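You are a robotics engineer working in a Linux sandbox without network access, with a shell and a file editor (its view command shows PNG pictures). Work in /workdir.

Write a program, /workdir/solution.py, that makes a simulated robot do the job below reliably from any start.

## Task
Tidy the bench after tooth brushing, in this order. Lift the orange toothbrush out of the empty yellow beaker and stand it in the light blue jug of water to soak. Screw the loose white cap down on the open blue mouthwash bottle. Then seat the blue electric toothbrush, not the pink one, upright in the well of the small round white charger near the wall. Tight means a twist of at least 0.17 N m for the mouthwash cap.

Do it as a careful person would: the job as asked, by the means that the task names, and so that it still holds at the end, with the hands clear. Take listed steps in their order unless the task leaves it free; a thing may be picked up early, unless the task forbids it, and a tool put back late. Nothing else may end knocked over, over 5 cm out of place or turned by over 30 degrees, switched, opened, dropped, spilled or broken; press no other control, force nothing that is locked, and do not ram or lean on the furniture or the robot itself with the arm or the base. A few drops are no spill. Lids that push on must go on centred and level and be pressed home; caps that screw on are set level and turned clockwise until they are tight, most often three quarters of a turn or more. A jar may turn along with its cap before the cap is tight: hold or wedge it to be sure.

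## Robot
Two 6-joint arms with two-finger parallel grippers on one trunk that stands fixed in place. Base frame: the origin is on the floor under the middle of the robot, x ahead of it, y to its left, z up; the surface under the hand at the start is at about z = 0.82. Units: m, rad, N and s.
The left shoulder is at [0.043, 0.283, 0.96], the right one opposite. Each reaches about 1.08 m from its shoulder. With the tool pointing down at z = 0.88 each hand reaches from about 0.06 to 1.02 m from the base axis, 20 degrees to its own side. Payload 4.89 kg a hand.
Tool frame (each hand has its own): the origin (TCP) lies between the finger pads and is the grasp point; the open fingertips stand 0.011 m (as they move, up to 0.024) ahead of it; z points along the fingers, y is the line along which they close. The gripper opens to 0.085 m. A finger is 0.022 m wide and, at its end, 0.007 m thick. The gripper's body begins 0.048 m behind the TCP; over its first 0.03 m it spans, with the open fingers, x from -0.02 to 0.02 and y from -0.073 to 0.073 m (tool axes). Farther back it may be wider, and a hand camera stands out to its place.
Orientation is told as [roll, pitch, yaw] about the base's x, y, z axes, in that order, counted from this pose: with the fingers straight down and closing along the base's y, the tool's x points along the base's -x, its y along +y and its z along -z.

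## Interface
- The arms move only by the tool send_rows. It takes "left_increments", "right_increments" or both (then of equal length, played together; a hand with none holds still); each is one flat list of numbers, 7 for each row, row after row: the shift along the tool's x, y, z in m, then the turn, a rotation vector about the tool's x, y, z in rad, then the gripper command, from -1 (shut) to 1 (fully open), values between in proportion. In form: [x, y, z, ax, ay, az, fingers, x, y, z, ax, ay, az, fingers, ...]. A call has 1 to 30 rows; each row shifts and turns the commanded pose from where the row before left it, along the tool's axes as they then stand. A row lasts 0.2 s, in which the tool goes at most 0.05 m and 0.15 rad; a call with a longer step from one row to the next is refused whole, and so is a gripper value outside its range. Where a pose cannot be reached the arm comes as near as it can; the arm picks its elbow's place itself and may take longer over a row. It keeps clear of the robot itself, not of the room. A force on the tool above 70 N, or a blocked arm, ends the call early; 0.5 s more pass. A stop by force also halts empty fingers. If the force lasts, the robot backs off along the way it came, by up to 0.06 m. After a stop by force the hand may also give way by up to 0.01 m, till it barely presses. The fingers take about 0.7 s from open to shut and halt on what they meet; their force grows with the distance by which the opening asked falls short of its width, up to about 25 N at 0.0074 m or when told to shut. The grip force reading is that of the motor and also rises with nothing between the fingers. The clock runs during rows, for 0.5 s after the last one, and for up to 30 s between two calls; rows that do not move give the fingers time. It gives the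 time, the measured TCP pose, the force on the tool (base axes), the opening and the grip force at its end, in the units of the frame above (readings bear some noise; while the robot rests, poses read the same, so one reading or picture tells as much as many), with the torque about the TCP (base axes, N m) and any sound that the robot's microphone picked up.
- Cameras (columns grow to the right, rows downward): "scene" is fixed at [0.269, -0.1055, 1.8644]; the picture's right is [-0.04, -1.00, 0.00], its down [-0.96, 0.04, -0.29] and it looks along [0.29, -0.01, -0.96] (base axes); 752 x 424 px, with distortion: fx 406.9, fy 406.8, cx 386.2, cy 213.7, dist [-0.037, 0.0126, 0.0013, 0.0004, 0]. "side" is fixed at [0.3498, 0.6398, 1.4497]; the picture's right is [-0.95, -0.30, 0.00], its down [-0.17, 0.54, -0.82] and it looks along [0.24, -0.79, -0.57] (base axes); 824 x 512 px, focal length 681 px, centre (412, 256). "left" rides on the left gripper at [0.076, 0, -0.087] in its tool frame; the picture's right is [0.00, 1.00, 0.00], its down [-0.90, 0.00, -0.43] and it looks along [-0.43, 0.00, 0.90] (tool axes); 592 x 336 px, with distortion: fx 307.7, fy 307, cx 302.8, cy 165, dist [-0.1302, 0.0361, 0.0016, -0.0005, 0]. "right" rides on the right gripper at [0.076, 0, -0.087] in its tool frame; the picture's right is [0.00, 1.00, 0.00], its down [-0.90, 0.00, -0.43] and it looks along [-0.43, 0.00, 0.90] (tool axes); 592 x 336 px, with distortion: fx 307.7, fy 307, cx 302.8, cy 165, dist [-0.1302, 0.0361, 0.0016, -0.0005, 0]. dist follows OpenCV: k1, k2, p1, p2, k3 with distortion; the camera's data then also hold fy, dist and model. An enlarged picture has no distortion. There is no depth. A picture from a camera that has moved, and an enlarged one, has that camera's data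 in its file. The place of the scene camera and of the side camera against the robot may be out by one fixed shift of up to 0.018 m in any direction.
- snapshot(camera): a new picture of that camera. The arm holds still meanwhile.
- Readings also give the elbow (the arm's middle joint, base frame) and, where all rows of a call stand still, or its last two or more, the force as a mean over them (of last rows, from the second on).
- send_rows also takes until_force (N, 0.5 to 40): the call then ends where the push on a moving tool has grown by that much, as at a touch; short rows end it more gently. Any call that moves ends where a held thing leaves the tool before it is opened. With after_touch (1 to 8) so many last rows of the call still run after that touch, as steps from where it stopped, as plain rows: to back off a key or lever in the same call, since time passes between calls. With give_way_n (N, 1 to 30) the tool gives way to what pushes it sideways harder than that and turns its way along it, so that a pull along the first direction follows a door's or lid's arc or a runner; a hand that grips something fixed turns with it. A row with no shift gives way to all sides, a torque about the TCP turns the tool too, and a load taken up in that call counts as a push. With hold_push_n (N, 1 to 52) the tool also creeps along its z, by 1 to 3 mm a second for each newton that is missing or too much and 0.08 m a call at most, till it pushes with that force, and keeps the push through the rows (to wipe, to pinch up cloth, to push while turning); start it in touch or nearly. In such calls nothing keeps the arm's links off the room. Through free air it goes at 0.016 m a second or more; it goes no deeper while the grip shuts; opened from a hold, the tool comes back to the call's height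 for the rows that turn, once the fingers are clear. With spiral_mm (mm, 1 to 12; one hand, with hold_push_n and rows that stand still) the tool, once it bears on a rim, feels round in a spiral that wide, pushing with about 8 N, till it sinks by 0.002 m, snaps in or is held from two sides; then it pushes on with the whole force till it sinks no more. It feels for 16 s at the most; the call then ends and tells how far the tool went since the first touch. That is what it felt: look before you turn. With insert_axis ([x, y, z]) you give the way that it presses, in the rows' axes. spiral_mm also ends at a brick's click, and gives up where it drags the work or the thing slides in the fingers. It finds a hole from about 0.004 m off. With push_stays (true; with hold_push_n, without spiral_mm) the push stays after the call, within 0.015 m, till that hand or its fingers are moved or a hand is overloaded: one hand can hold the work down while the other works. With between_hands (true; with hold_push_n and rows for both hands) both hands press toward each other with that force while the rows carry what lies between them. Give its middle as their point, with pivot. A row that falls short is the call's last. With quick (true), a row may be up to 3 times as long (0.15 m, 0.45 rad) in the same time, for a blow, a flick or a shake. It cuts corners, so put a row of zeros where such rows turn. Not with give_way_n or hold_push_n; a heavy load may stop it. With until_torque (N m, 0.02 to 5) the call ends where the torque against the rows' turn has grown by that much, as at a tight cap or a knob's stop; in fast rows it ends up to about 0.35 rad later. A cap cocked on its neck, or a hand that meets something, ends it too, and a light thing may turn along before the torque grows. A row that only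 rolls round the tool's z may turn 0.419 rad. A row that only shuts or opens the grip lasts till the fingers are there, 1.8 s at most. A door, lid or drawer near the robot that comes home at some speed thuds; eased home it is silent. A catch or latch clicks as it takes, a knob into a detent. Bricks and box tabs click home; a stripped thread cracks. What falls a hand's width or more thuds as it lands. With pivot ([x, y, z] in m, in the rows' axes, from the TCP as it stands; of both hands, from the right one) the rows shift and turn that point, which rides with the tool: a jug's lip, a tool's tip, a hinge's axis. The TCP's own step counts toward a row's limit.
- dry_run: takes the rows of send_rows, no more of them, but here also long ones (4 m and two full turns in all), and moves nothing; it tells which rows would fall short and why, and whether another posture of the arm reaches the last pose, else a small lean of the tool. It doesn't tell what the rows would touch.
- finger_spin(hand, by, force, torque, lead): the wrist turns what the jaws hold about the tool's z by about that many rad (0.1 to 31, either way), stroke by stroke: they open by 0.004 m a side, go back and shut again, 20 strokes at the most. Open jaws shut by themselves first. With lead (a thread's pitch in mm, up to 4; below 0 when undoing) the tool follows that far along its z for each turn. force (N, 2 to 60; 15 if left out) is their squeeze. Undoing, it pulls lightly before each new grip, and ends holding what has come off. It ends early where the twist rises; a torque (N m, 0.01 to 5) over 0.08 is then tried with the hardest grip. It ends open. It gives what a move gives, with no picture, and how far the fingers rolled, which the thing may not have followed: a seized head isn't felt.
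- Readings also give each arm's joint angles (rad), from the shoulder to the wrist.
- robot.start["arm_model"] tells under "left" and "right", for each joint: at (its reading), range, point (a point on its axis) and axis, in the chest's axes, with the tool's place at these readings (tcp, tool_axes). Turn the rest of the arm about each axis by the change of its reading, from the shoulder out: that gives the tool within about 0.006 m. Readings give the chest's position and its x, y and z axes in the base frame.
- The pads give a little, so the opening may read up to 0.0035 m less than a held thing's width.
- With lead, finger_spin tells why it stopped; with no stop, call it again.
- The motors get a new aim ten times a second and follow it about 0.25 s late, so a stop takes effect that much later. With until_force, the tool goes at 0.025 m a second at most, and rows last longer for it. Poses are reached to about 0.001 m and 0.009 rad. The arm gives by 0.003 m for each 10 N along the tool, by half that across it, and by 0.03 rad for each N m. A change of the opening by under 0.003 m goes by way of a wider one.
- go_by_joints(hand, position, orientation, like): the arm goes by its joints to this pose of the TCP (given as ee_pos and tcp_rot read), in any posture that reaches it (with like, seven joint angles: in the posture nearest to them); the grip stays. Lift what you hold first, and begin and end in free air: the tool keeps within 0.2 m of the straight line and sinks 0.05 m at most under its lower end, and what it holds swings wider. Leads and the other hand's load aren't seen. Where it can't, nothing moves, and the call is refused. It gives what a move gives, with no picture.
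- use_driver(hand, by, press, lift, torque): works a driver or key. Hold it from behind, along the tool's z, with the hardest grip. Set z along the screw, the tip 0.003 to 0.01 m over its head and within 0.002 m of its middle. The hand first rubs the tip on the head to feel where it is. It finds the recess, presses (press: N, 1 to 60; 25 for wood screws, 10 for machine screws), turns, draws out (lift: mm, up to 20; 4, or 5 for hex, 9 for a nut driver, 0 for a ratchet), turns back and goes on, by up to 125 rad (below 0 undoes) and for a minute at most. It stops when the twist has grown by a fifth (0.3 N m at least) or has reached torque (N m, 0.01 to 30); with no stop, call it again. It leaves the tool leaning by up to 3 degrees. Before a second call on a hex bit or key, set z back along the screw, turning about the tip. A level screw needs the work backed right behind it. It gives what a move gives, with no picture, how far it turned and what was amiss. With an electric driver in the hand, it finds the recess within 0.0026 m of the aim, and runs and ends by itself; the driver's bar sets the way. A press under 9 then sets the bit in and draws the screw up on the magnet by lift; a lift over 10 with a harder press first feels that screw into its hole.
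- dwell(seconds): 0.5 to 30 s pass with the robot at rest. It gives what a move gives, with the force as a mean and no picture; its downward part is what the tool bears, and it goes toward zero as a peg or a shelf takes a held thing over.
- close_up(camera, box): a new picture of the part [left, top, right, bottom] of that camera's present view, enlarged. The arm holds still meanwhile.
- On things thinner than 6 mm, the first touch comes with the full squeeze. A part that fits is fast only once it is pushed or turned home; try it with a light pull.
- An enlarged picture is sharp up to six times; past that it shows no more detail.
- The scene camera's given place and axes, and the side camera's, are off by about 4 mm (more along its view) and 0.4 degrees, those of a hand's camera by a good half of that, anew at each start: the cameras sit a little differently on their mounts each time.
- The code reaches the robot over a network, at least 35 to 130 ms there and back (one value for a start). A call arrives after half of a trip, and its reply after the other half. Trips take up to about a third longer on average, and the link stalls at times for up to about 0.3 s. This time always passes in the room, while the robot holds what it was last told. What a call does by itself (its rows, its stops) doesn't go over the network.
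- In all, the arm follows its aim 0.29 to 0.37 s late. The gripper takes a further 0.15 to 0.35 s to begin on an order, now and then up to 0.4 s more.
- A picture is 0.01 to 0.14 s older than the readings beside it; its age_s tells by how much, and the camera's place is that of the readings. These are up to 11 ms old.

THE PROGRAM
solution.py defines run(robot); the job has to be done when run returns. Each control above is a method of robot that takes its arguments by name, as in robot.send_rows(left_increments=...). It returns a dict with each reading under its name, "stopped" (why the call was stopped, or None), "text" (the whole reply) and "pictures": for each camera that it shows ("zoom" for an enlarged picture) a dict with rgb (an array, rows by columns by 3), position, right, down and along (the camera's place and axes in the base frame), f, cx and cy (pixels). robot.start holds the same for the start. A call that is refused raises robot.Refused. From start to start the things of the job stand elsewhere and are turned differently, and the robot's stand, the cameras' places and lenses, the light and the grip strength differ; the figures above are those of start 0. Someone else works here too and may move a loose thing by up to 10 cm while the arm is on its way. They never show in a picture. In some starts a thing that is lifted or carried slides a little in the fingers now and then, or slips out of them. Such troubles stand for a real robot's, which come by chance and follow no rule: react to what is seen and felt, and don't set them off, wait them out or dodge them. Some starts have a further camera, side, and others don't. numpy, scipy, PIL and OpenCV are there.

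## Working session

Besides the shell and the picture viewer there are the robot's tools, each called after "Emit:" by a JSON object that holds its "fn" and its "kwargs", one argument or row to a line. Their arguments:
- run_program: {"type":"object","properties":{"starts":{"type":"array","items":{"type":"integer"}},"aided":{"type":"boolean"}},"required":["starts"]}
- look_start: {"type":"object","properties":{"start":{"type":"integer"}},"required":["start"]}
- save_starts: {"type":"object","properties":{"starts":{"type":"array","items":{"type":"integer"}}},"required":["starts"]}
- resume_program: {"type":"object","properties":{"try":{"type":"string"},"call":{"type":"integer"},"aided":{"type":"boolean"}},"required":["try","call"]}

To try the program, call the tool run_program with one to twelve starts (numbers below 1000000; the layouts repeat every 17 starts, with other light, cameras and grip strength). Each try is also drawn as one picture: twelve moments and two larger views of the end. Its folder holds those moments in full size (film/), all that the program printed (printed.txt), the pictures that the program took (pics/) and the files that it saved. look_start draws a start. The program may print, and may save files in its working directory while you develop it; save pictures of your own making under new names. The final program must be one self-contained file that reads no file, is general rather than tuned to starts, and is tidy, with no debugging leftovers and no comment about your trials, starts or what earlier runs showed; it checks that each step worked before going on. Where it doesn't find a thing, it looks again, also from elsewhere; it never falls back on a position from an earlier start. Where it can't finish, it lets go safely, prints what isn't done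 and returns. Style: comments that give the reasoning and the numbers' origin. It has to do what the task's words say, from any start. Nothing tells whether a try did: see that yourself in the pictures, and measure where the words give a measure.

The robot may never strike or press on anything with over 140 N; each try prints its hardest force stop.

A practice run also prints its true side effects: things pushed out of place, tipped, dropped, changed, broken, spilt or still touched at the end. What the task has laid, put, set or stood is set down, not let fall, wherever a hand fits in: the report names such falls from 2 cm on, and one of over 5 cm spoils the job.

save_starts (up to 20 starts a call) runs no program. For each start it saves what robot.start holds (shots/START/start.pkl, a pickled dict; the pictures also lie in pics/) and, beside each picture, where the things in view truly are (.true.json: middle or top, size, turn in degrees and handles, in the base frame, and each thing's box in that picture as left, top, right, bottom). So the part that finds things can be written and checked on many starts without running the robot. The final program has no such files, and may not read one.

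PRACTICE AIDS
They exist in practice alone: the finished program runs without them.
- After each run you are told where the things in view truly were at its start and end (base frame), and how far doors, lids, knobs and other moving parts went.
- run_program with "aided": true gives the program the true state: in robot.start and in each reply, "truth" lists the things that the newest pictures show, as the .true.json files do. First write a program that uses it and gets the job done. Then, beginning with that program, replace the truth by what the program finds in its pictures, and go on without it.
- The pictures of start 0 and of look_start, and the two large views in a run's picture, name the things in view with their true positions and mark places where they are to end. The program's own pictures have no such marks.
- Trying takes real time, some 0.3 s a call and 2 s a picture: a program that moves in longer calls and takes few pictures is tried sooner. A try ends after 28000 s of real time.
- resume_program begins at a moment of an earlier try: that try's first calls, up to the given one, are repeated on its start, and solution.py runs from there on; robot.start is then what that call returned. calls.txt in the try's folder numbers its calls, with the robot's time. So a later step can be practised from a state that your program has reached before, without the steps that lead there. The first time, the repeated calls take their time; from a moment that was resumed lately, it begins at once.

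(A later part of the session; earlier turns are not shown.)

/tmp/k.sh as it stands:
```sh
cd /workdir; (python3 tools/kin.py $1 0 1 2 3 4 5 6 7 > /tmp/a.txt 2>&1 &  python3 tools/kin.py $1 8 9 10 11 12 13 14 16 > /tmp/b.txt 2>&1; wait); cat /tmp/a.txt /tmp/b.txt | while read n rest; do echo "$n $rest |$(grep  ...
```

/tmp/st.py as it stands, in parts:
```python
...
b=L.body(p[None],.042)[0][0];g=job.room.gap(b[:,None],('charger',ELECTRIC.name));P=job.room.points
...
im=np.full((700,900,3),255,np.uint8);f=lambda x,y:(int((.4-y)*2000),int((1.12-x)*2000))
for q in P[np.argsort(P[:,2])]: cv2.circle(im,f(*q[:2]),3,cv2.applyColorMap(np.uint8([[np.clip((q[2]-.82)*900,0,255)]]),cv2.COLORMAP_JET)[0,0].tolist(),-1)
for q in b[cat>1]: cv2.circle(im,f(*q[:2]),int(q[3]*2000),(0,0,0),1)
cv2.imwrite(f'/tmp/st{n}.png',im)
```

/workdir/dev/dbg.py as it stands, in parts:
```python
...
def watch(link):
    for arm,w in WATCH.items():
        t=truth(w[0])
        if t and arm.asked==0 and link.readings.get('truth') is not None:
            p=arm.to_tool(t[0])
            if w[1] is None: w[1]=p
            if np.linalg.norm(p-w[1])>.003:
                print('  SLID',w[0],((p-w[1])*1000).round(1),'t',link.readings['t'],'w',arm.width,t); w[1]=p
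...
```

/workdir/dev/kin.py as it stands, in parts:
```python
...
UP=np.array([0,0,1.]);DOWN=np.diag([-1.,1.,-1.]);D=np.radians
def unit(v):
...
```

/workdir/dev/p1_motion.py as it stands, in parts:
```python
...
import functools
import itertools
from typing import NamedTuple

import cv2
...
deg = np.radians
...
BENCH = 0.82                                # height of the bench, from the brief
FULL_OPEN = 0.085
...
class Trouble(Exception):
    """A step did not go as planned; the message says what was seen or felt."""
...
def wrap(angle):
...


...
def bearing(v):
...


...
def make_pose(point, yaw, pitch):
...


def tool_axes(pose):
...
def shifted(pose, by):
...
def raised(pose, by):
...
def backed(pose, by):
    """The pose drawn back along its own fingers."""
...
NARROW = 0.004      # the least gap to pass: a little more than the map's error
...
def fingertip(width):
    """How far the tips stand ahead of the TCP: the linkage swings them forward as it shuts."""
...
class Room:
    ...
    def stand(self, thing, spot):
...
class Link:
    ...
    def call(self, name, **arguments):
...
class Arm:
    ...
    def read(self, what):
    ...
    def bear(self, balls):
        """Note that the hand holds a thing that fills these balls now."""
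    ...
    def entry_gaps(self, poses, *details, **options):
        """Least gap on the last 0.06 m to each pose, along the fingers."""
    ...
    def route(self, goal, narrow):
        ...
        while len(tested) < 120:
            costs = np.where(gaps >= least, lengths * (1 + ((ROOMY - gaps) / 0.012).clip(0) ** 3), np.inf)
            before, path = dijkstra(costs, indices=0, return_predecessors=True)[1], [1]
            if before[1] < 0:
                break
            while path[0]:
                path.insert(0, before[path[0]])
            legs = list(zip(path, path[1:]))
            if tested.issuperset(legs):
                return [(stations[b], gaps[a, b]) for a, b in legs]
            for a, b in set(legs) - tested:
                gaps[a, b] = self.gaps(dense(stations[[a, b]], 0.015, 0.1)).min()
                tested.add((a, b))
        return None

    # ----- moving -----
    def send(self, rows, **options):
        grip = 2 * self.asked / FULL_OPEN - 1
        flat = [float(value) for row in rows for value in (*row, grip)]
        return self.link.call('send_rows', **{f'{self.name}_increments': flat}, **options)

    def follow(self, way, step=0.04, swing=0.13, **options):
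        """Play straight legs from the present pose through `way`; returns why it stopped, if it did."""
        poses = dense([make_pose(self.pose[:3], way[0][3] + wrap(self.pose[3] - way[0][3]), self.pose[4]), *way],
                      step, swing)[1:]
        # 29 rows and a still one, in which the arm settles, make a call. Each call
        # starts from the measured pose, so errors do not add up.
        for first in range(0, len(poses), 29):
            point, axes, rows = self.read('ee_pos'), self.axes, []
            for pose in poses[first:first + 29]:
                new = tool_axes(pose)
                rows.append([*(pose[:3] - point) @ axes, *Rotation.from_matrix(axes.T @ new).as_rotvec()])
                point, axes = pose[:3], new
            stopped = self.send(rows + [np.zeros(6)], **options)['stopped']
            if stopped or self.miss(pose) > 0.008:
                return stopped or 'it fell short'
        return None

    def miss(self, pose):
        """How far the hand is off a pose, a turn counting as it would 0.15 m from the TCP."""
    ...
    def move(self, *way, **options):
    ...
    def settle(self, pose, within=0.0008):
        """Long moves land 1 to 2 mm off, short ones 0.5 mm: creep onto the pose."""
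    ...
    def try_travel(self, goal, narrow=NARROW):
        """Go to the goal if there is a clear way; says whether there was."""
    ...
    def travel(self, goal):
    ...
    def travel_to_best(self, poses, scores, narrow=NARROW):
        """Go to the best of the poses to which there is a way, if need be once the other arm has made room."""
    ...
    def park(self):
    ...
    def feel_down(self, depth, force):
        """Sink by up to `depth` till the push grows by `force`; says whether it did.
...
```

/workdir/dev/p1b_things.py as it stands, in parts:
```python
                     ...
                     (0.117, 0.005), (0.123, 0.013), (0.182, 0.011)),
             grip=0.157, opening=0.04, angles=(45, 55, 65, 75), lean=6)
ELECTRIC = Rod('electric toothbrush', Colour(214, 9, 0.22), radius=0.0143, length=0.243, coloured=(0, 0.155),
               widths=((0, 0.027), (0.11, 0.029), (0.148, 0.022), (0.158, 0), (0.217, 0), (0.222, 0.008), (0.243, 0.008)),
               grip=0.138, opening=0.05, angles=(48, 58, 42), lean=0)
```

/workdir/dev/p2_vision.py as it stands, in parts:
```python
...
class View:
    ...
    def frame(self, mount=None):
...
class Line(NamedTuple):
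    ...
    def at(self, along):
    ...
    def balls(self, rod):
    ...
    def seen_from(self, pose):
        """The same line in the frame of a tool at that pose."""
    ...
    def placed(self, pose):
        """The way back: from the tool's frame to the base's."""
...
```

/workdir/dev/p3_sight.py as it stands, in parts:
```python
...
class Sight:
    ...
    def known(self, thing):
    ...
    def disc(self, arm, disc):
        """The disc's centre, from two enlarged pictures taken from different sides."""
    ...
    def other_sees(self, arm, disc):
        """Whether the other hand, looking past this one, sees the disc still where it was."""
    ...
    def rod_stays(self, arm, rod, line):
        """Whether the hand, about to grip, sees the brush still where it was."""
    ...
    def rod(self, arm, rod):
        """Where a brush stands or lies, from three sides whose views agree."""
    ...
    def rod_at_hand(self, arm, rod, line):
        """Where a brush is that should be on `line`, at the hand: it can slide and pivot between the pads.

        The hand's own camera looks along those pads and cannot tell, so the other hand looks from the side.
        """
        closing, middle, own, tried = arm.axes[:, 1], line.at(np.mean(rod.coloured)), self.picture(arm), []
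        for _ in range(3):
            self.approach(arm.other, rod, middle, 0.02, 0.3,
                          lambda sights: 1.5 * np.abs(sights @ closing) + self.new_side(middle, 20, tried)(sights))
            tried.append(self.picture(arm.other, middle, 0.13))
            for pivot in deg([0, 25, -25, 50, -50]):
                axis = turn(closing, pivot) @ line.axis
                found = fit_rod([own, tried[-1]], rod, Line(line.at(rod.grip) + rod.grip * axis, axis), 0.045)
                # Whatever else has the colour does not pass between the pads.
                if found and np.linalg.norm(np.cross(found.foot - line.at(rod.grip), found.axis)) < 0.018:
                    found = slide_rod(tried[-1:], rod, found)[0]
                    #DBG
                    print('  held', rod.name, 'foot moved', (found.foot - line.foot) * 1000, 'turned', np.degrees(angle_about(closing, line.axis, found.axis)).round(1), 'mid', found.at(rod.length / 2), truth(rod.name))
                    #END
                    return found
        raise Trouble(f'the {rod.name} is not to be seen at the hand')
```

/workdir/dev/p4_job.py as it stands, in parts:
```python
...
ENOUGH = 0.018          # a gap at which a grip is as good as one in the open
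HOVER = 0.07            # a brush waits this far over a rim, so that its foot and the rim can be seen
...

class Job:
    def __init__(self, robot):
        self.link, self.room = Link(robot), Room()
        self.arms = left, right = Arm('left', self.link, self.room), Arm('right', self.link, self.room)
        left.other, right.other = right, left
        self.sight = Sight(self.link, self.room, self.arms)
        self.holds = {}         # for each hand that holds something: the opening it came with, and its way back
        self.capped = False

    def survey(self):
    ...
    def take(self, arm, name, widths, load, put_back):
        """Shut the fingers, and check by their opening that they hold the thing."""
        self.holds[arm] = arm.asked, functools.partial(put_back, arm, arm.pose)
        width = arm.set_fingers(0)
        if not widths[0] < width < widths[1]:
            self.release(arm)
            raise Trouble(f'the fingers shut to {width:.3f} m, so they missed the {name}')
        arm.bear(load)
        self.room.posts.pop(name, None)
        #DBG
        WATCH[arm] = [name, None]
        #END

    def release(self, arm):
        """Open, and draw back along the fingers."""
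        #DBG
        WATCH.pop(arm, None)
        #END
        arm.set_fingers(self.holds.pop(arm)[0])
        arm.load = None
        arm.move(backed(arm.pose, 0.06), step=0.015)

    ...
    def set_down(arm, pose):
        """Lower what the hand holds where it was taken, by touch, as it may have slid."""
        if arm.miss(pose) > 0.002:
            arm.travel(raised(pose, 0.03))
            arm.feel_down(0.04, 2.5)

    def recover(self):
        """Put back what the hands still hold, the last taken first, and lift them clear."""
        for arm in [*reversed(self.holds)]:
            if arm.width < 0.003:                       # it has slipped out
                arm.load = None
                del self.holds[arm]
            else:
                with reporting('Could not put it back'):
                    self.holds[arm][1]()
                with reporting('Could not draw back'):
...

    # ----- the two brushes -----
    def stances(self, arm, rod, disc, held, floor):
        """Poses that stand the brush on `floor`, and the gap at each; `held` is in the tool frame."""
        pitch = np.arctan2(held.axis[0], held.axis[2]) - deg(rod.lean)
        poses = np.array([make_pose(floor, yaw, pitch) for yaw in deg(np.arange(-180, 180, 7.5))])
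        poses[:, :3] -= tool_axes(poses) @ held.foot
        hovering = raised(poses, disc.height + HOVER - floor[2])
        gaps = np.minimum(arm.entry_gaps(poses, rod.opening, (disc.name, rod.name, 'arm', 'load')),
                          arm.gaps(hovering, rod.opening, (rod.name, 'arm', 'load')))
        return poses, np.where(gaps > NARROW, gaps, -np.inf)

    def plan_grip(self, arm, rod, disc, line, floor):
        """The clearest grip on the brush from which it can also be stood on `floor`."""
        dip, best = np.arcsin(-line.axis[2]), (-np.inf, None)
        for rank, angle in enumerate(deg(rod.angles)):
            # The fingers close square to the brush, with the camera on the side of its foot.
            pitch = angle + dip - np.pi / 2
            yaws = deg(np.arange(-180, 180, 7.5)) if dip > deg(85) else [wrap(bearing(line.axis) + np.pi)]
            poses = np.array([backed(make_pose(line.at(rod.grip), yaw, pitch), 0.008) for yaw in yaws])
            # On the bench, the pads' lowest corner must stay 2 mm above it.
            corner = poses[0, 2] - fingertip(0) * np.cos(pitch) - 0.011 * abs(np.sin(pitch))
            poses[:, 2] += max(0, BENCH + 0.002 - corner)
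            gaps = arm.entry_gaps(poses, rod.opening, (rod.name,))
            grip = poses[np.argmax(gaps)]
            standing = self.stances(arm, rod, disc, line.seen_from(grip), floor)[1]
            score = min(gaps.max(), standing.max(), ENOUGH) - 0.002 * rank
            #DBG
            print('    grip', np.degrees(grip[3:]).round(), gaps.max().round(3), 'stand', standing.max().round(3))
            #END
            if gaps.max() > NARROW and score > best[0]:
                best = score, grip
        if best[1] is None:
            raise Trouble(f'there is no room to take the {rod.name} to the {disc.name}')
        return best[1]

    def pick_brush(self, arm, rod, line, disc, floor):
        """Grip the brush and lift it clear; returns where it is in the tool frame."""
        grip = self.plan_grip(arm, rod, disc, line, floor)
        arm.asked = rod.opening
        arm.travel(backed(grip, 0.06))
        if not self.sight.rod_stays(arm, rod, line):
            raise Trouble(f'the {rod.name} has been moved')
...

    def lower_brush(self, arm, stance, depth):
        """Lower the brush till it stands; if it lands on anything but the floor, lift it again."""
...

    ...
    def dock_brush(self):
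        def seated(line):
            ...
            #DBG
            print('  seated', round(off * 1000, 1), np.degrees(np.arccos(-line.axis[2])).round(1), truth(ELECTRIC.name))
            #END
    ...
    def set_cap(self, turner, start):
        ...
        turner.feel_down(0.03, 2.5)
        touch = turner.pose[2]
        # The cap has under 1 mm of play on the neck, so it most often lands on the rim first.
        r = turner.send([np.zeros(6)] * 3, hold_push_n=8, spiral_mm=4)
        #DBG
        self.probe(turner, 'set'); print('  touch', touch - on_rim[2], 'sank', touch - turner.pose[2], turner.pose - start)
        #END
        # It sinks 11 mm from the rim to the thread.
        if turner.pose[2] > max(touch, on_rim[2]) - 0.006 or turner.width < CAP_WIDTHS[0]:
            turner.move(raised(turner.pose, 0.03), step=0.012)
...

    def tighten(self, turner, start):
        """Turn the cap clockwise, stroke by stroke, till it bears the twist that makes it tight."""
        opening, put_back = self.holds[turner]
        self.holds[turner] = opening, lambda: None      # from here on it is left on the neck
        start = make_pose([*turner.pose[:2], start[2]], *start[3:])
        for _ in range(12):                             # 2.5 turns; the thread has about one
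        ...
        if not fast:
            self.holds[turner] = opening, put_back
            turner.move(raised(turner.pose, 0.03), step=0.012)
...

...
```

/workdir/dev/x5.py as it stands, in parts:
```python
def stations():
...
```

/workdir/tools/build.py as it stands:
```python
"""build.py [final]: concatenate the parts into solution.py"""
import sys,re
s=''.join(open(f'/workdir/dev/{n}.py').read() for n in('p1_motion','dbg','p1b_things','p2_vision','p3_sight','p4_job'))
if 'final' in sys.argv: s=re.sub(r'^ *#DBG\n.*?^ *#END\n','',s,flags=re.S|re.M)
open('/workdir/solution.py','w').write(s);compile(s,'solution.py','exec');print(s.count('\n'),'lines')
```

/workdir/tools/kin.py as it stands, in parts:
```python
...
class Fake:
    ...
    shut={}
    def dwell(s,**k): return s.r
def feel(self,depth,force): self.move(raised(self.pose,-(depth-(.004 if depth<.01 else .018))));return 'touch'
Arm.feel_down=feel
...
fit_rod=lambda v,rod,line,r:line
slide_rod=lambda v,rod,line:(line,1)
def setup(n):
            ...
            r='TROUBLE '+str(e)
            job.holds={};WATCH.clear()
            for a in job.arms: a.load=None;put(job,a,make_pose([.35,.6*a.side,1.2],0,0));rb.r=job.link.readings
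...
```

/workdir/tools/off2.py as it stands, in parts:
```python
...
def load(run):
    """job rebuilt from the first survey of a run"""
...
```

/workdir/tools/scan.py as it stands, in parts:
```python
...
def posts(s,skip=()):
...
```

View /workdir/m.png

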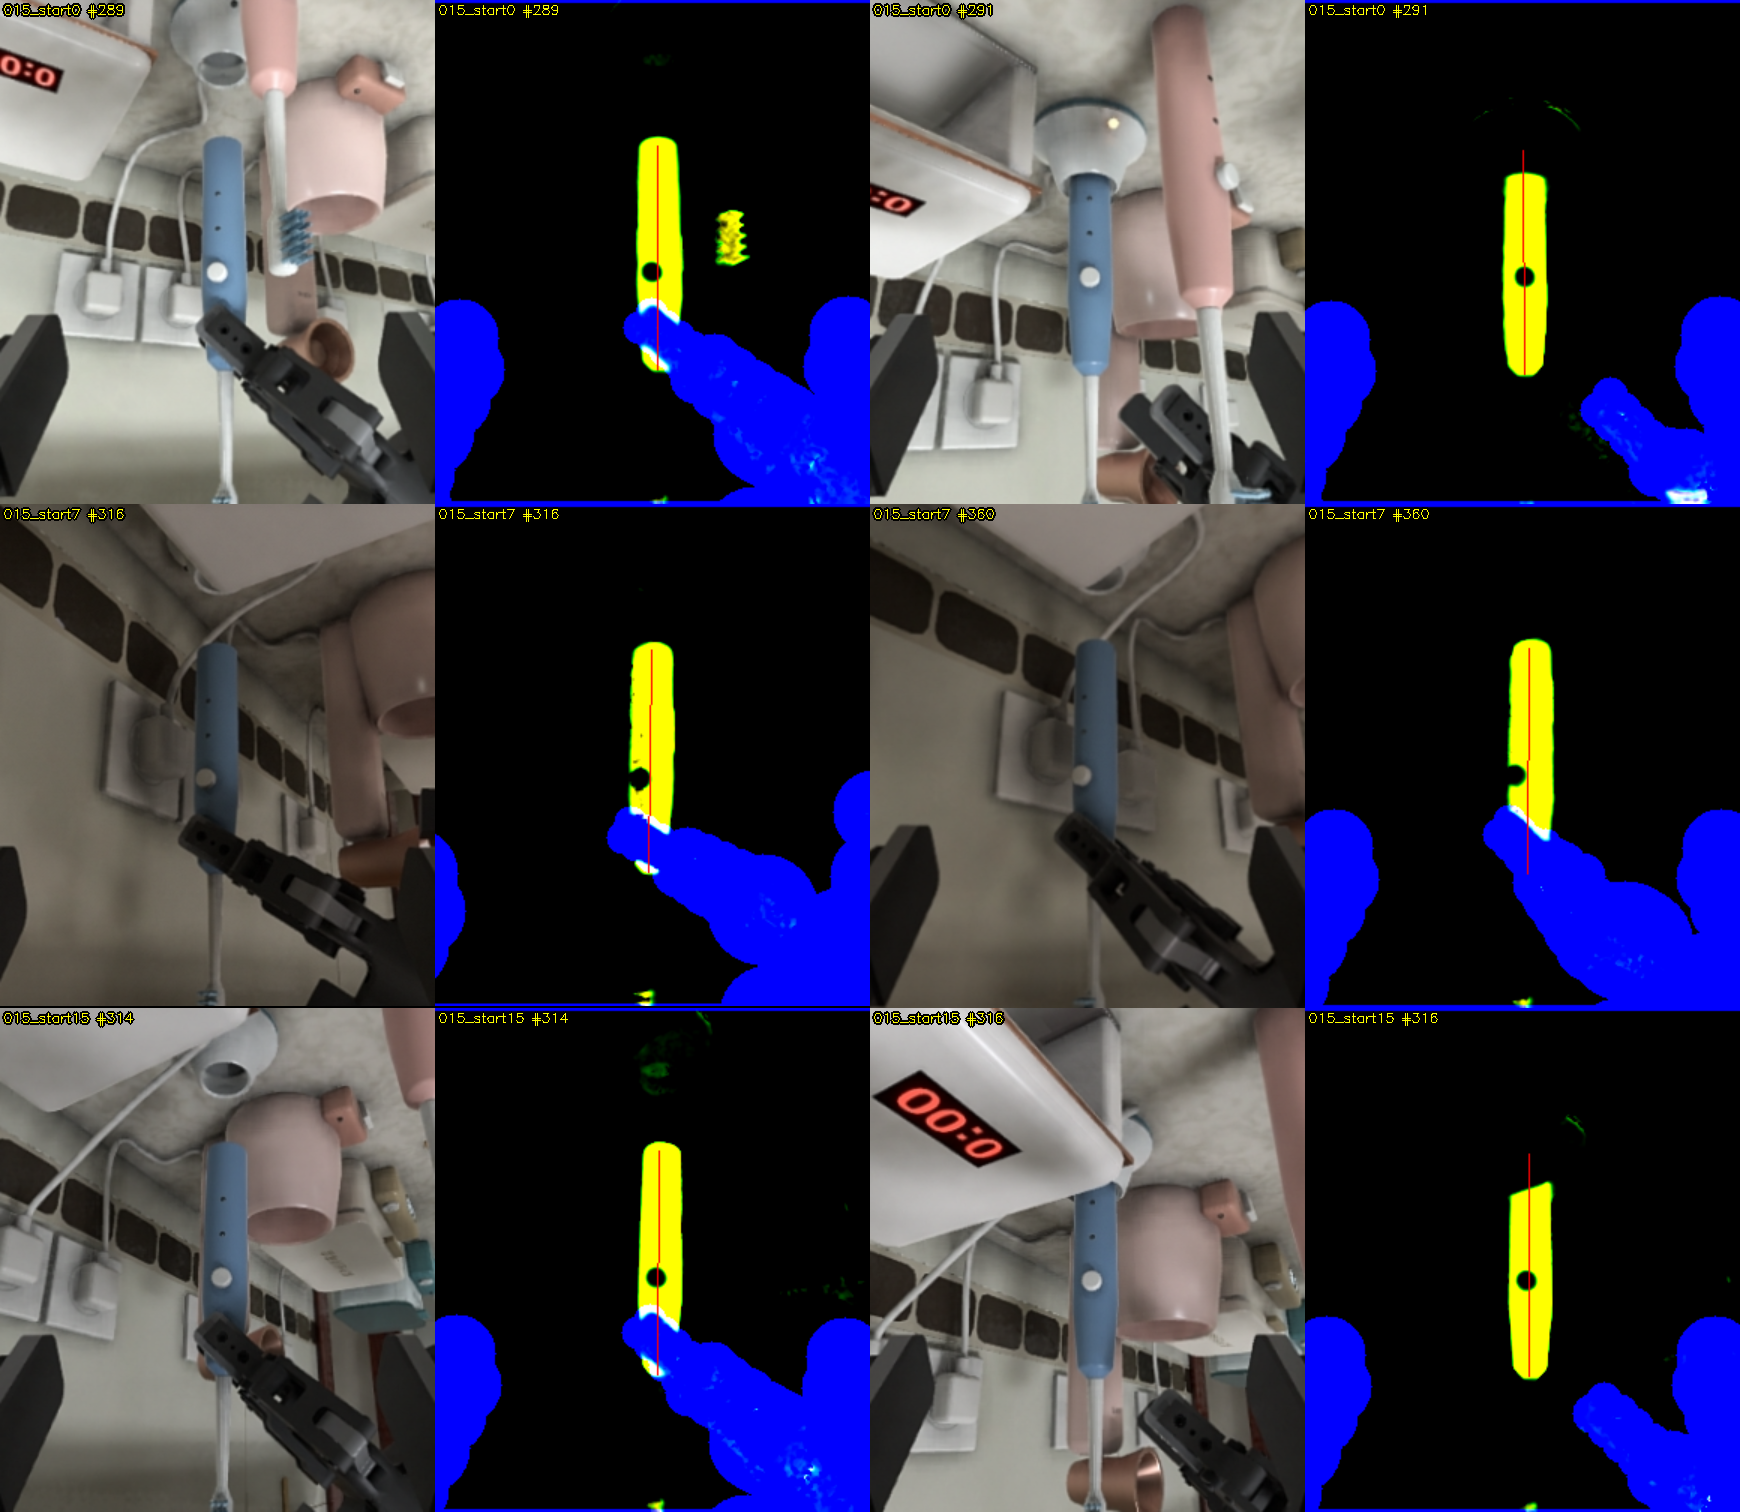

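```bash
ps aux --sort=-%cpu | head -5; cat /tmp/bash_jobs.1000/edfdfa484fc9/stdout /tmp/bash_jobs.1000/edfdfa484fc9/stderr; free -m
```

```text
USER       PID %CPU %MEM    VSZ   RSS TTY      STAT START   TIME COMMAND
root         1  0.4  0.3  67580 13340 ?        S<Ll Dec21   1:29 /process_api --firecracker-init --addr 0.0.0.0:2024 --max-ws-buffer-size 32768 --block-local-connections --log-vsock-port 5002 --control-vsock-port 5001 --listen-vsock-port 2024 --tcp-readiness-only --auth-required
root      5425  0.2  0.0      0     0 ?        I    01:01   0:01 [kdamond.0]
               total        used        free      shared  buff/cache   available
Mem:            3987         496        3535          13         158        3490
Swap:              0           0           0
```

```bash
kill -- -$(cat /tmp/bash_jobs.1000/edfdfa484fc9/pid); cd /workdir && python3 - <<'EOF'
s=open('/tmp/st.py').read()
a=s.index("for q in P[np.argsort"); b=s.index("for q in b[cat>1]")
s=s[:a]+"lut=cv2.applyColorMap(np.arange(256,dtype=np.uint8)[None],cv2.COLORMAP_JET)[0].tolist()\nfor q in P[np.argsort(P[:,2])]: cv2.circle(im,f(*q[:2]),3,lut[int(np.clip((q[2]-.82)*900,0,255))],-1)\n"+s[b:]
open('/tmp/st.py','w').write(s)
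EOF
timeout 100 python3 /tmp/st.py 6 | tail -6; timeout 60 python3 - <<'EOF'
import sys,cv2,pickle,numpy as np
sys.path.insert(0,'/workdir/tools');from mont import mont
log=pickle.load(open('/workdir/runs/011_start6/log.pkl','rb'))
ims=[cv2.imread('/tmp/st6.png')]+[np.ascontiguousarray(np.asarray(log[i]['picture']['rgb'])[::-1,::-1,2::-1]) for i in (25,)]
ims[1]=cv2.resize(ims[1][:,120:552],(900,700))
cv2.imwrite('/workdir/m.png',cv2.resize(np.hstack(ims),None,fx=.75,fy=.75))
EOF
```

```text
fing [0.9954 0.155  0.97   0.007 ] 0.001 [1.0044 0.1532 1.0029]
fing [0.989  0.1571 0.9625 0.007 ] 0.008 [1.0044 0.1532 1.0029]
fing [0.9884 0.1576 0.9767 0.007 ] 0.008 [1.0044 0.1532 1.0029]
w2 [0.722  0.1999 1.0522 0.046 ] 0.01 [0.72   0.1431 1.0561]
w1 [0.734  0.1984 1.0654 0.046 ] 0.01 [0.7236 0.1418 1.0623]
w2 [0.7418 0.1974 1.0739 0.046 ] 0.013 [0.7236 0.1418 1.0623]
```

View /workdir/m.png

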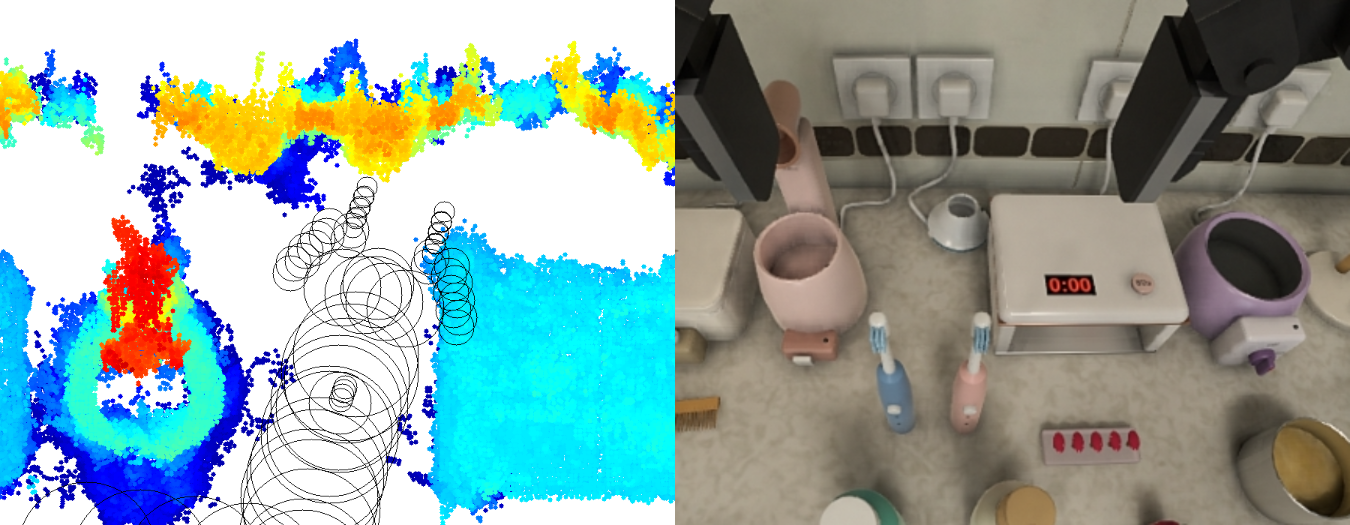

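```bash
cd /workdir && python3 - <<'EOF'
def sub(f,a,b,n=1):
    s=open(f).read(); assert s.count(a)>=1,(f,a); assert n==0 or s.count(a)==n,(f,a,s.count(a)); open(f,'w').write(s.replace(a,b))
p1,p1b,p2,p3,p4=[f'dev/{n}.py' for n in('p1_motion','p1b_things','p2_vision','p3_sight','p4_job')]
sub(p1,"import itertools\n","import itertools\nimport re\n")
sub(p1,"""            if tested.issuperset(legs):
                return [(stations[b], gaps[a, b]) for a, b in legs]
""","""            if tested.issuperset(legs):
                balked = self.balks(stations[path])
                if balked is None:
                    return [(stations[b], gaps[a, b]) for a, b in legs]
                gaps[legs[balked]] = -np.inf
""")
sub(p1,'''    # ----- moving -----
    def send(self, rows, **options):
        grip = 2 * self.asked / FULL_OPEN - 1
        flat = [float(value) for row in rows for value in (*row, grip)]
        return self.link.call('send_rows', **{f'{self.name}_increments': flat}, **options)
''','''    def balks(self, way):
        """The number of the first leg on which the robot itself says that it would fall short, or None."""
        count = 30 // (len(way) - 1)
        poses = np.vstack([np.linspace(a, b, count + 1)[1:] for a, b in zip(way, way[1:])])
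        text = self.send(self.rows(poses), 'dry_run')['text']
        short = re.search(r'fall short: row (\\d+)', text)
        #DBG
        if short: print('   balks', text[:60], text[text.index('('):][:70])
        #END
        return short and (int(short[1]) - 1) // count

    # ----- moving -----
    def rows(self, poses):
        """The steps from the measured pose through the poses, each along the tool's axes as they then stand."""
        point, axes, rows = self.read('ee_pos'), self.axes, []
        for pose, new in zip(poses, tool_axes(poses)):
            rows.append([*(pose[:3] - point) @ axes, *Rotation.from_matrix(axes.T @ new).as_rotvec()])
            point, axes = pose[:3], new
        return rows

    def send(self, rows, control='send_rows', **options):
        grip = 2 * self.asked / FULL_OPEN - 1
        flat = [float(value) for row in rows for value in (*row, grip)]
        return self.link.call(control, **{f'{self.name}_increments': flat}, **options)
''')
sub(p1,'''            point, axes, rows = self.read('ee_pos'), self.axes, []
            for pose in poses[first:first + 29]:
                new = tool_axes(pose)
                rows.append([*(pose[:3] - point) @ axes, *Rotation.from_matrix(axes.T @ new).as_rotvec()])
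                point, axes = pose[:3], new
            stopped = self.send(rows + [np.zeros(6)], **options)['stopped']
            if stopped or self.miss(pose) > 0.008:
''','''            part = poses[first:first + 29]
            stopped = self.send(self.rows(part) + [np.zeros(6)], **options)['stopped']
            if stopped or self.miss(part[-1]) > 0.008:
''')
sub(p1b,"opening=0.05, angles=(48, 58, 42)","opening=0.044, angles=(48, 58, 42)")
sub(p1b,"angles=(45, 55, 65, 75)","angles=(45, 60, 75)")
sub(p3,"found = slide_rod(tried[-1:], rod, found)[0]","found = slide_rod(tried[-1:], rod, found, rod.radius / 2)[0]")
sub(p4,'''class Job:
''','''def placings(held, foot, lean, yaws):
    """Poses that bring a brush's foot to `foot`, leaning so far away from the hand; `held` is in the tool frame."""
    poses = np.array([make_pose(foot, yaw, np.arctan2(held.axis[0], held.axis[2]) - lean) for yaw in yaws])
    return shifted(poses, -tool_axes(poses) @ held.foot)


class Job:
''')
sub(p4,"""        self.holds = {}         # for each hand that holds something: the opening it came with, and its way back
""","""        self.openings = {}      # for each hand that holds something, the opening that it came with
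        self.put_back = {}      # and how it would put the thing back
""")
sub(p4,"        self.holds[arm] = arm.asked, functools.partial(put_back, arm, arm.pose)\n","        self.openings[arm], self.put_back[arm] = arm.asked, functools.partial(put_back, arm, arm.pose)\n")
sub(p4,"self.holds.pop(arm)[0]","self.openings.pop(arm)")
sub(p4,'''        """Lower what the hand holds where it was taken, by touch, as it may have slid."""
        if arm.miss(pose) > 0.002:
            arm.travel(raised(pose, 0.03))
            arm.feel_down(0.04, 2.5)
''','''        """Lower what the hand holds till it bears: where it was taken or, with no way there, right here."""
        if arm.miss(pose) > 0.002:
            arm.try_travel(raised(pose, 0.06), narrow=0)
            arm.feel_down(arm.pose[2] - BENCH, 2)
''')
sub(p4,"[*reversed(self.holds)]","[*reversed(self.openings)]")
sub(p4,"del self.holds[arm]","del self.openings[arm]")
sub(p4,"self.holds[arm][1]()","self.put_back[arm]()")
sub(p4,"""        opening, put_back = self.holds[turner]
        self.holds[turner] = opening, lambda: None      # from here on it is left on the neck
""","""        put_back, self.put_back[turner] = self.put_back[turner], lambda: None    # now it is best left on the neck
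""")
sub(p4,"self.holds[turner] = opening, put_back","self.put_back[turner] = put_back")
s=open(p4).read()
a=s.index("    def stances("); b=s.index("    def lower_brush(")
s=s[:a]+'''    def stances(self, arm, rod, disc, held, floor):
        """Poses that stand the brush on `floor`, and the gap at each; `held` is in the tool frame."""
        poses = placings(held, floor, deg(rod.lean), deg(np.arange(-180, 180, 3)))
        hovering = raised(poses, disc.height + HOVER - floor[2])
        gaps = np.minimum(arm.entry_gaps(poses, rod.opening, (disc.name, rod.name, 'arm', 'load')),
                          arm.gaps(hovering, rod.opening, (rod.name, 'arm', 'load')))
        return poses, gaps

    def plan_grip(self, arm, rod, disc, line, floor):
        """The clearest grip on the brush from which it can also be stood on `floor`."""
        dip, best = np.arcsin(-line.axis[2]), (0, None)
        # The brush best crosses the pads' middle, 0.008 m ahead of the TCP; nearer the tips needs less room.
        for (rank, angle), (ahead, merit) in itertools.product(enumerate(deg(rod.angles)), ((0.008, 1), (0.013, 0.55))):
            # The fingers close square to the brush, with the camera on the side of its foot.
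            pitch = angle + dip - np.pi / 2
            yaws = deg(np.arange(-180, 180, 7.5)) if dip > deg(85) else [wrap(bearing(line.axis) + np.pi)]
            poses = np.array([backed(make_pose(line.at(rod.grip), yaw, pitch), ahead) for yaw in yaws])
            # On the bench, the pads' lowest corner must stay 2 mm above it.
            corner = poses[0, 2] - fingertip(0) * np.cos(pitch) - 0.011 * abs(np.sin(pitch))
            poses[:, 2] += max(0, BENCH + 0.002 - corner)
            gaps = arm.entry_gaps(poses, rod.opening, (rod.name,))
            grip = poses[np.argmax(gaps)]
            standing = self.stances(arm, rod, disc, line.seen_from(grip), floor)[1]
            gap = min(gaps.max(), standing.max(), ENOUGH)
            #DBG
            print('    grip', ahead, np.degrees(grip[3:]).round(), gaps.max().round(3), 'stand', standing.max().round(3))
            #END
            if gap > NARROW and gap * merit * 0.8 ** rank > best[0]:
                best = gap * merit * 0.8 ** rank, grip
        if best[1] is None:
            raise Trouble(f'there is no room to take the {rod.name} to the {disc.name}')
        return best[1]

    def pick_brush(self, arm, rod, line, disc, floor):
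        """Grip the brush and lift it clear; returns where it is in the tool frame."""
        grip = self.plan_grip(arm, rod, disc, line, floor)
        arm.asked = rod.opening
        arm.travel(backed(grip, 0.06))
        if not self.sight.rod_stays(arm, rod, line):
            raise Trouble(f'the {rod.name} has been moved')
        arm.move(grip, step=0.015)
        arm.settle(grip)
        self.take(arm, rod.name, (rod.radius, 2 * rod.radius + 0.004), line.balls(rod), self.set_down)
        held = line.seen_from(arm.pose)
        arm.move(raised(grip, 0.06), step=0.012)
        return held

    def stand_brush(self, arm, rod, line, disc, depth):
        """Take a brush and stand it `depth` below the rim of the jug or the charger; returns where it is left."""
        floor = self.sight.known(disc) - depth * UP
        held = self.pick_brush(arm, rod, line, disc, floor)
        waiting, measured = arm.pose, False
        for _ in range(8):
            poses, gaps = self.stances(arm, rod, disc, held, floor)
            # The other hand sees the brush best if the fingers close along the line toward that arm.
            facing = np.abs(tool_axes(poses)[:, :, 1] @ unit(arm.other.linkage.points[0] - floor))
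            scores = gaps.clip(max=0.025) * (1 + 0.5 * facing - 0.1 * np.abs(wrap(poses[:, 3] - arm.pose[3])))
            # It is lowered by touch, so any gap at all will do once it is in the hand.
            scores[gaps <= 0] = -np.inf
            above, best = raised(poses, depth + HOVER), np.argmax(scores)
            # After a large correction the brush is measured once more before it goes down.
            if not (measured and gaps[best] > 0 and arm.miss(above[best]) < disc.radius / 2):
                arm.travel_to_best(above, scores)
            elif self.lower_brush(arm, poses[best], depth):
                left_at = held.placed(arm.pose)
                self.room.posts[rod.name] = [(*floor[:2], disc.radius + 0.02 * bool(rod.lean), floor[2] + rod.length)]
                self.release(arm)
                return left_at
            measured = self.sight.other_sees(arm, disc)
            if measured:
                held = self.sight.rod_at_hand(arm, rod, held.placed(arm.pose)).seen_from(arm.pose)
                arm.bear(held.placed(arm.pose).balls(rod))
                as_found = placings(held, line.foot, np.arccos(-line.axis[2]), waiting[3:4])[0]
                self.put_back[arm] = functools.partial(self.set_down, arm, as_found)
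            else:
                arm.other.park()
                arm.travel(waiting)
                floor = self.sight.disc(arm.other, disc) - depth * UP
            arm.other.park()
        raise Trouble(f'the {rod.name} would not go into the {disc.name}')

'''+s[b:]
open(p4,'w').write(s)
sub(p4,'''        touch = turner.pose[2]
        # The cap has under 1 mm of play on the neck, so it most often lands on the rim first.
        r = turner.send([np.zeros(6)] * 3, hold_push_n=8, spiral_mm=4)
''','''        # The cap has under 1 mm of play on the neck, so it often lands on the rim, 11 mm above the thread.
        touch = turner.pose[2]
        if touch > on_rim[2] - 0.007:
            turner.send([np.zeros(6)] * 3, hold_push_n=8, spiral_mm=4)
''')
sub(p4,"""        # It sinks 11 mm from the rim to the thread.
        if turner.pose[2] > max(touch, on_rim[2]) - 0.006 or""","""        if turner.pose[2] > max(touch, on_rim[2]) - 0.007 or""")
sub(p4,"np.degrees(np.arccos(-line.axis[2])).round(1), truth","np.degrees(np.arccos(min(1, -line.axis[2]))).round(1), truth")
k='tools/kin.py'
sub(k,"    def dwell(","    def dry_run(s,**k): return dict(text='')\n    def dwell(")
sub(k,"50:.027","44:.027")
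sub(k,"job.holds={}","job.openings={}")
sub(k,"slide_rod=lambda v,rod,line:","slide_rod=lambda v,rod,line,*a:")
sub(k,"(.004 if depth<.01 else .018)","(.004 if depth<.01 else .018)")
sub('dev/dbg.py',"np.linalg.norm(p-w[1])>.003","np.linalg.norm(p-w[1])>.004")
EOF
python3 tools/build.py; timeout 500 bash /tmp/k.sh | cut -c1-130; grep -h 'travel to' out/kin0.txt | grep -B3 -A6 -m1 ' 1.20[0-9]*\] \[.* 39' 
```

```text
1760 lines
0 soak ok 7s min 0.013 noroute 0 | cap_ ok 30s min 0.019 noroute 0 | dock ok 5s min 0.021 noroute 0 t 231.7 calls 95 | left [0.   
1 soak ok 5s min 0.013 noroute 0 | cap_ ok 4s min 0.023 noroute 0 | dock ok 5s min 0.024 noroute 0 t 235.4 calls 88 | left [0. 0.]
2 soak ok 7s min 0.013 noroute 0 | cap_ ok 5s min 0.023 noroute 0 | dock ok 6s min 0.022 noroute 0 t 235.4 calls 94 | left [-0.075
3 soak ok 6s min 0.013 noroute 0 | cap_ ok 3s min 0.023 noroute 0 | dock ok 5s min 0.024 noroute 0 t 244.5 calls 89 | left [0. 0.]
4 soak ok 6s min 0.013 noroute 0 | cap_ ok 7s min 0.023 noroute 0 | dock ok 6s min 0.012 noroute 0 t 250.6 calls 98 | left [-0.025
5 soak ok 6s min 0.013 noroute 0 | cap_ ok 14s min 0.023 noroute 0 | dock ok 5s min 0.013 noroute 0 t 248.6 calls 96 | left [-0.1 
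6 soak ok 6s min 0.013 noroute 0 | cap_ ok 4s min 0.022 noroute 0 | dock ok 5s min 0.009 noroute 0 t 245.6 calls 98 | left [ 0.   
7 soak ok 5s min 0.013 noroute 0 | cap_ ok 3s min 0.014 noroute 0 | dock ok 5s min 0.009 noroute 0 t 244.2 calls 98 | left [-0.025
8 soak ok 8s min 0.013 noroute 0 | cap_ ok 5s min 0.023 noroute 0 | dock ok 6s min 0.024 noroute 0 t 237.3 calls 89 | left [0. 0.]
9 soak ok 7s min 0.013 noroute 0 | cap_ ok 4s min 0.023 noroute 0 | dock ok 5s min 0.012 noroute 0 t 224.4 calls 88 | left [0. 0.]
10 soak ok 6s min 0.013 noroute 0 | cap_ ok 7s min 0.018 noroute 0 | dock ok 6s min 0.017 noroute 0 t 224.0 calls 86 | right [0. 0
11 soak ok 5s min 0.013 noroute 0 | cap_ ok 5s min 0.019 noroute 0 | dock ok 5s min 0.012 noroute 0 t 230.0 calls 94 | left [-0.1 
12 soak ok 5s min 0.013 noroute 0 | cap_ ok 6s min 0.014 noroute 0 | dock ok 5s min 0.024 noroute 0 t 246.6 calls 96 | left [ 0.07
13 soak ok 6s min 0.013 noroute 0 | cap_ ok 5s min 0.021 noroute 0 | dock ok 6s min 0.016 noroute 0 t 240.4 calls 88 | left [0. 0.
14 soak ok 5s min 0.013 noroute 0 | cap_ ok 5s min 0.017 noroute 0 | dock ok 6s min 0.012 noroute 0 t 242.3 calls 95 | left [ 0.  
16 soak ok 5s min 0.013 noroute 0 | cap_ ok 5s min 0.014 noroute 0 | dock ok 5s min 0.015 noroute 0 t 237.7 calls 95 | left [ 0.  
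   right travel to [ 0.403 -0.142  1.081] [60. 18.] gaps [0.04] t 10.5
   right travel to [ 0.532 -0.107  1.081] [150.  18.] gaps [0.04] t 13.6
   right travel to [0.45  0.042 0.962] [ 90. -45.] gaps [0.04, 0.031] t 16.7
   right travel to [ 0.437 -0.4    1.202] [60. 39.] gaps [0.037, 0.032] t 24.7
   left travel to [ 0.406 -0.316  1.073] [-75.  30.] gaps [0.04, 0.038, 0.037] t 30.0
   left travel to [ 0.321 -0.285  1.243] [-45.  42.] gaps [0.032] t 36.5
   left travel to [0.35 0.6  1.2 ] [0. 0.] gaps [0.032, 0.04, 0.036, 0.04] t 38.2
   right travel to [ 0.433 -0.408  1.38 ] [ 60. -22.] gaps [0.013, 0.031, 0.038] t 58.0
   right travel to [ 0.35 -0.6   1.2 ] [0. 0.] gaps [0.04] t 61.7
   left travel to [0.519 0.097 1.041] [ 0. -1.] gaps [0.04] t 64.2
```

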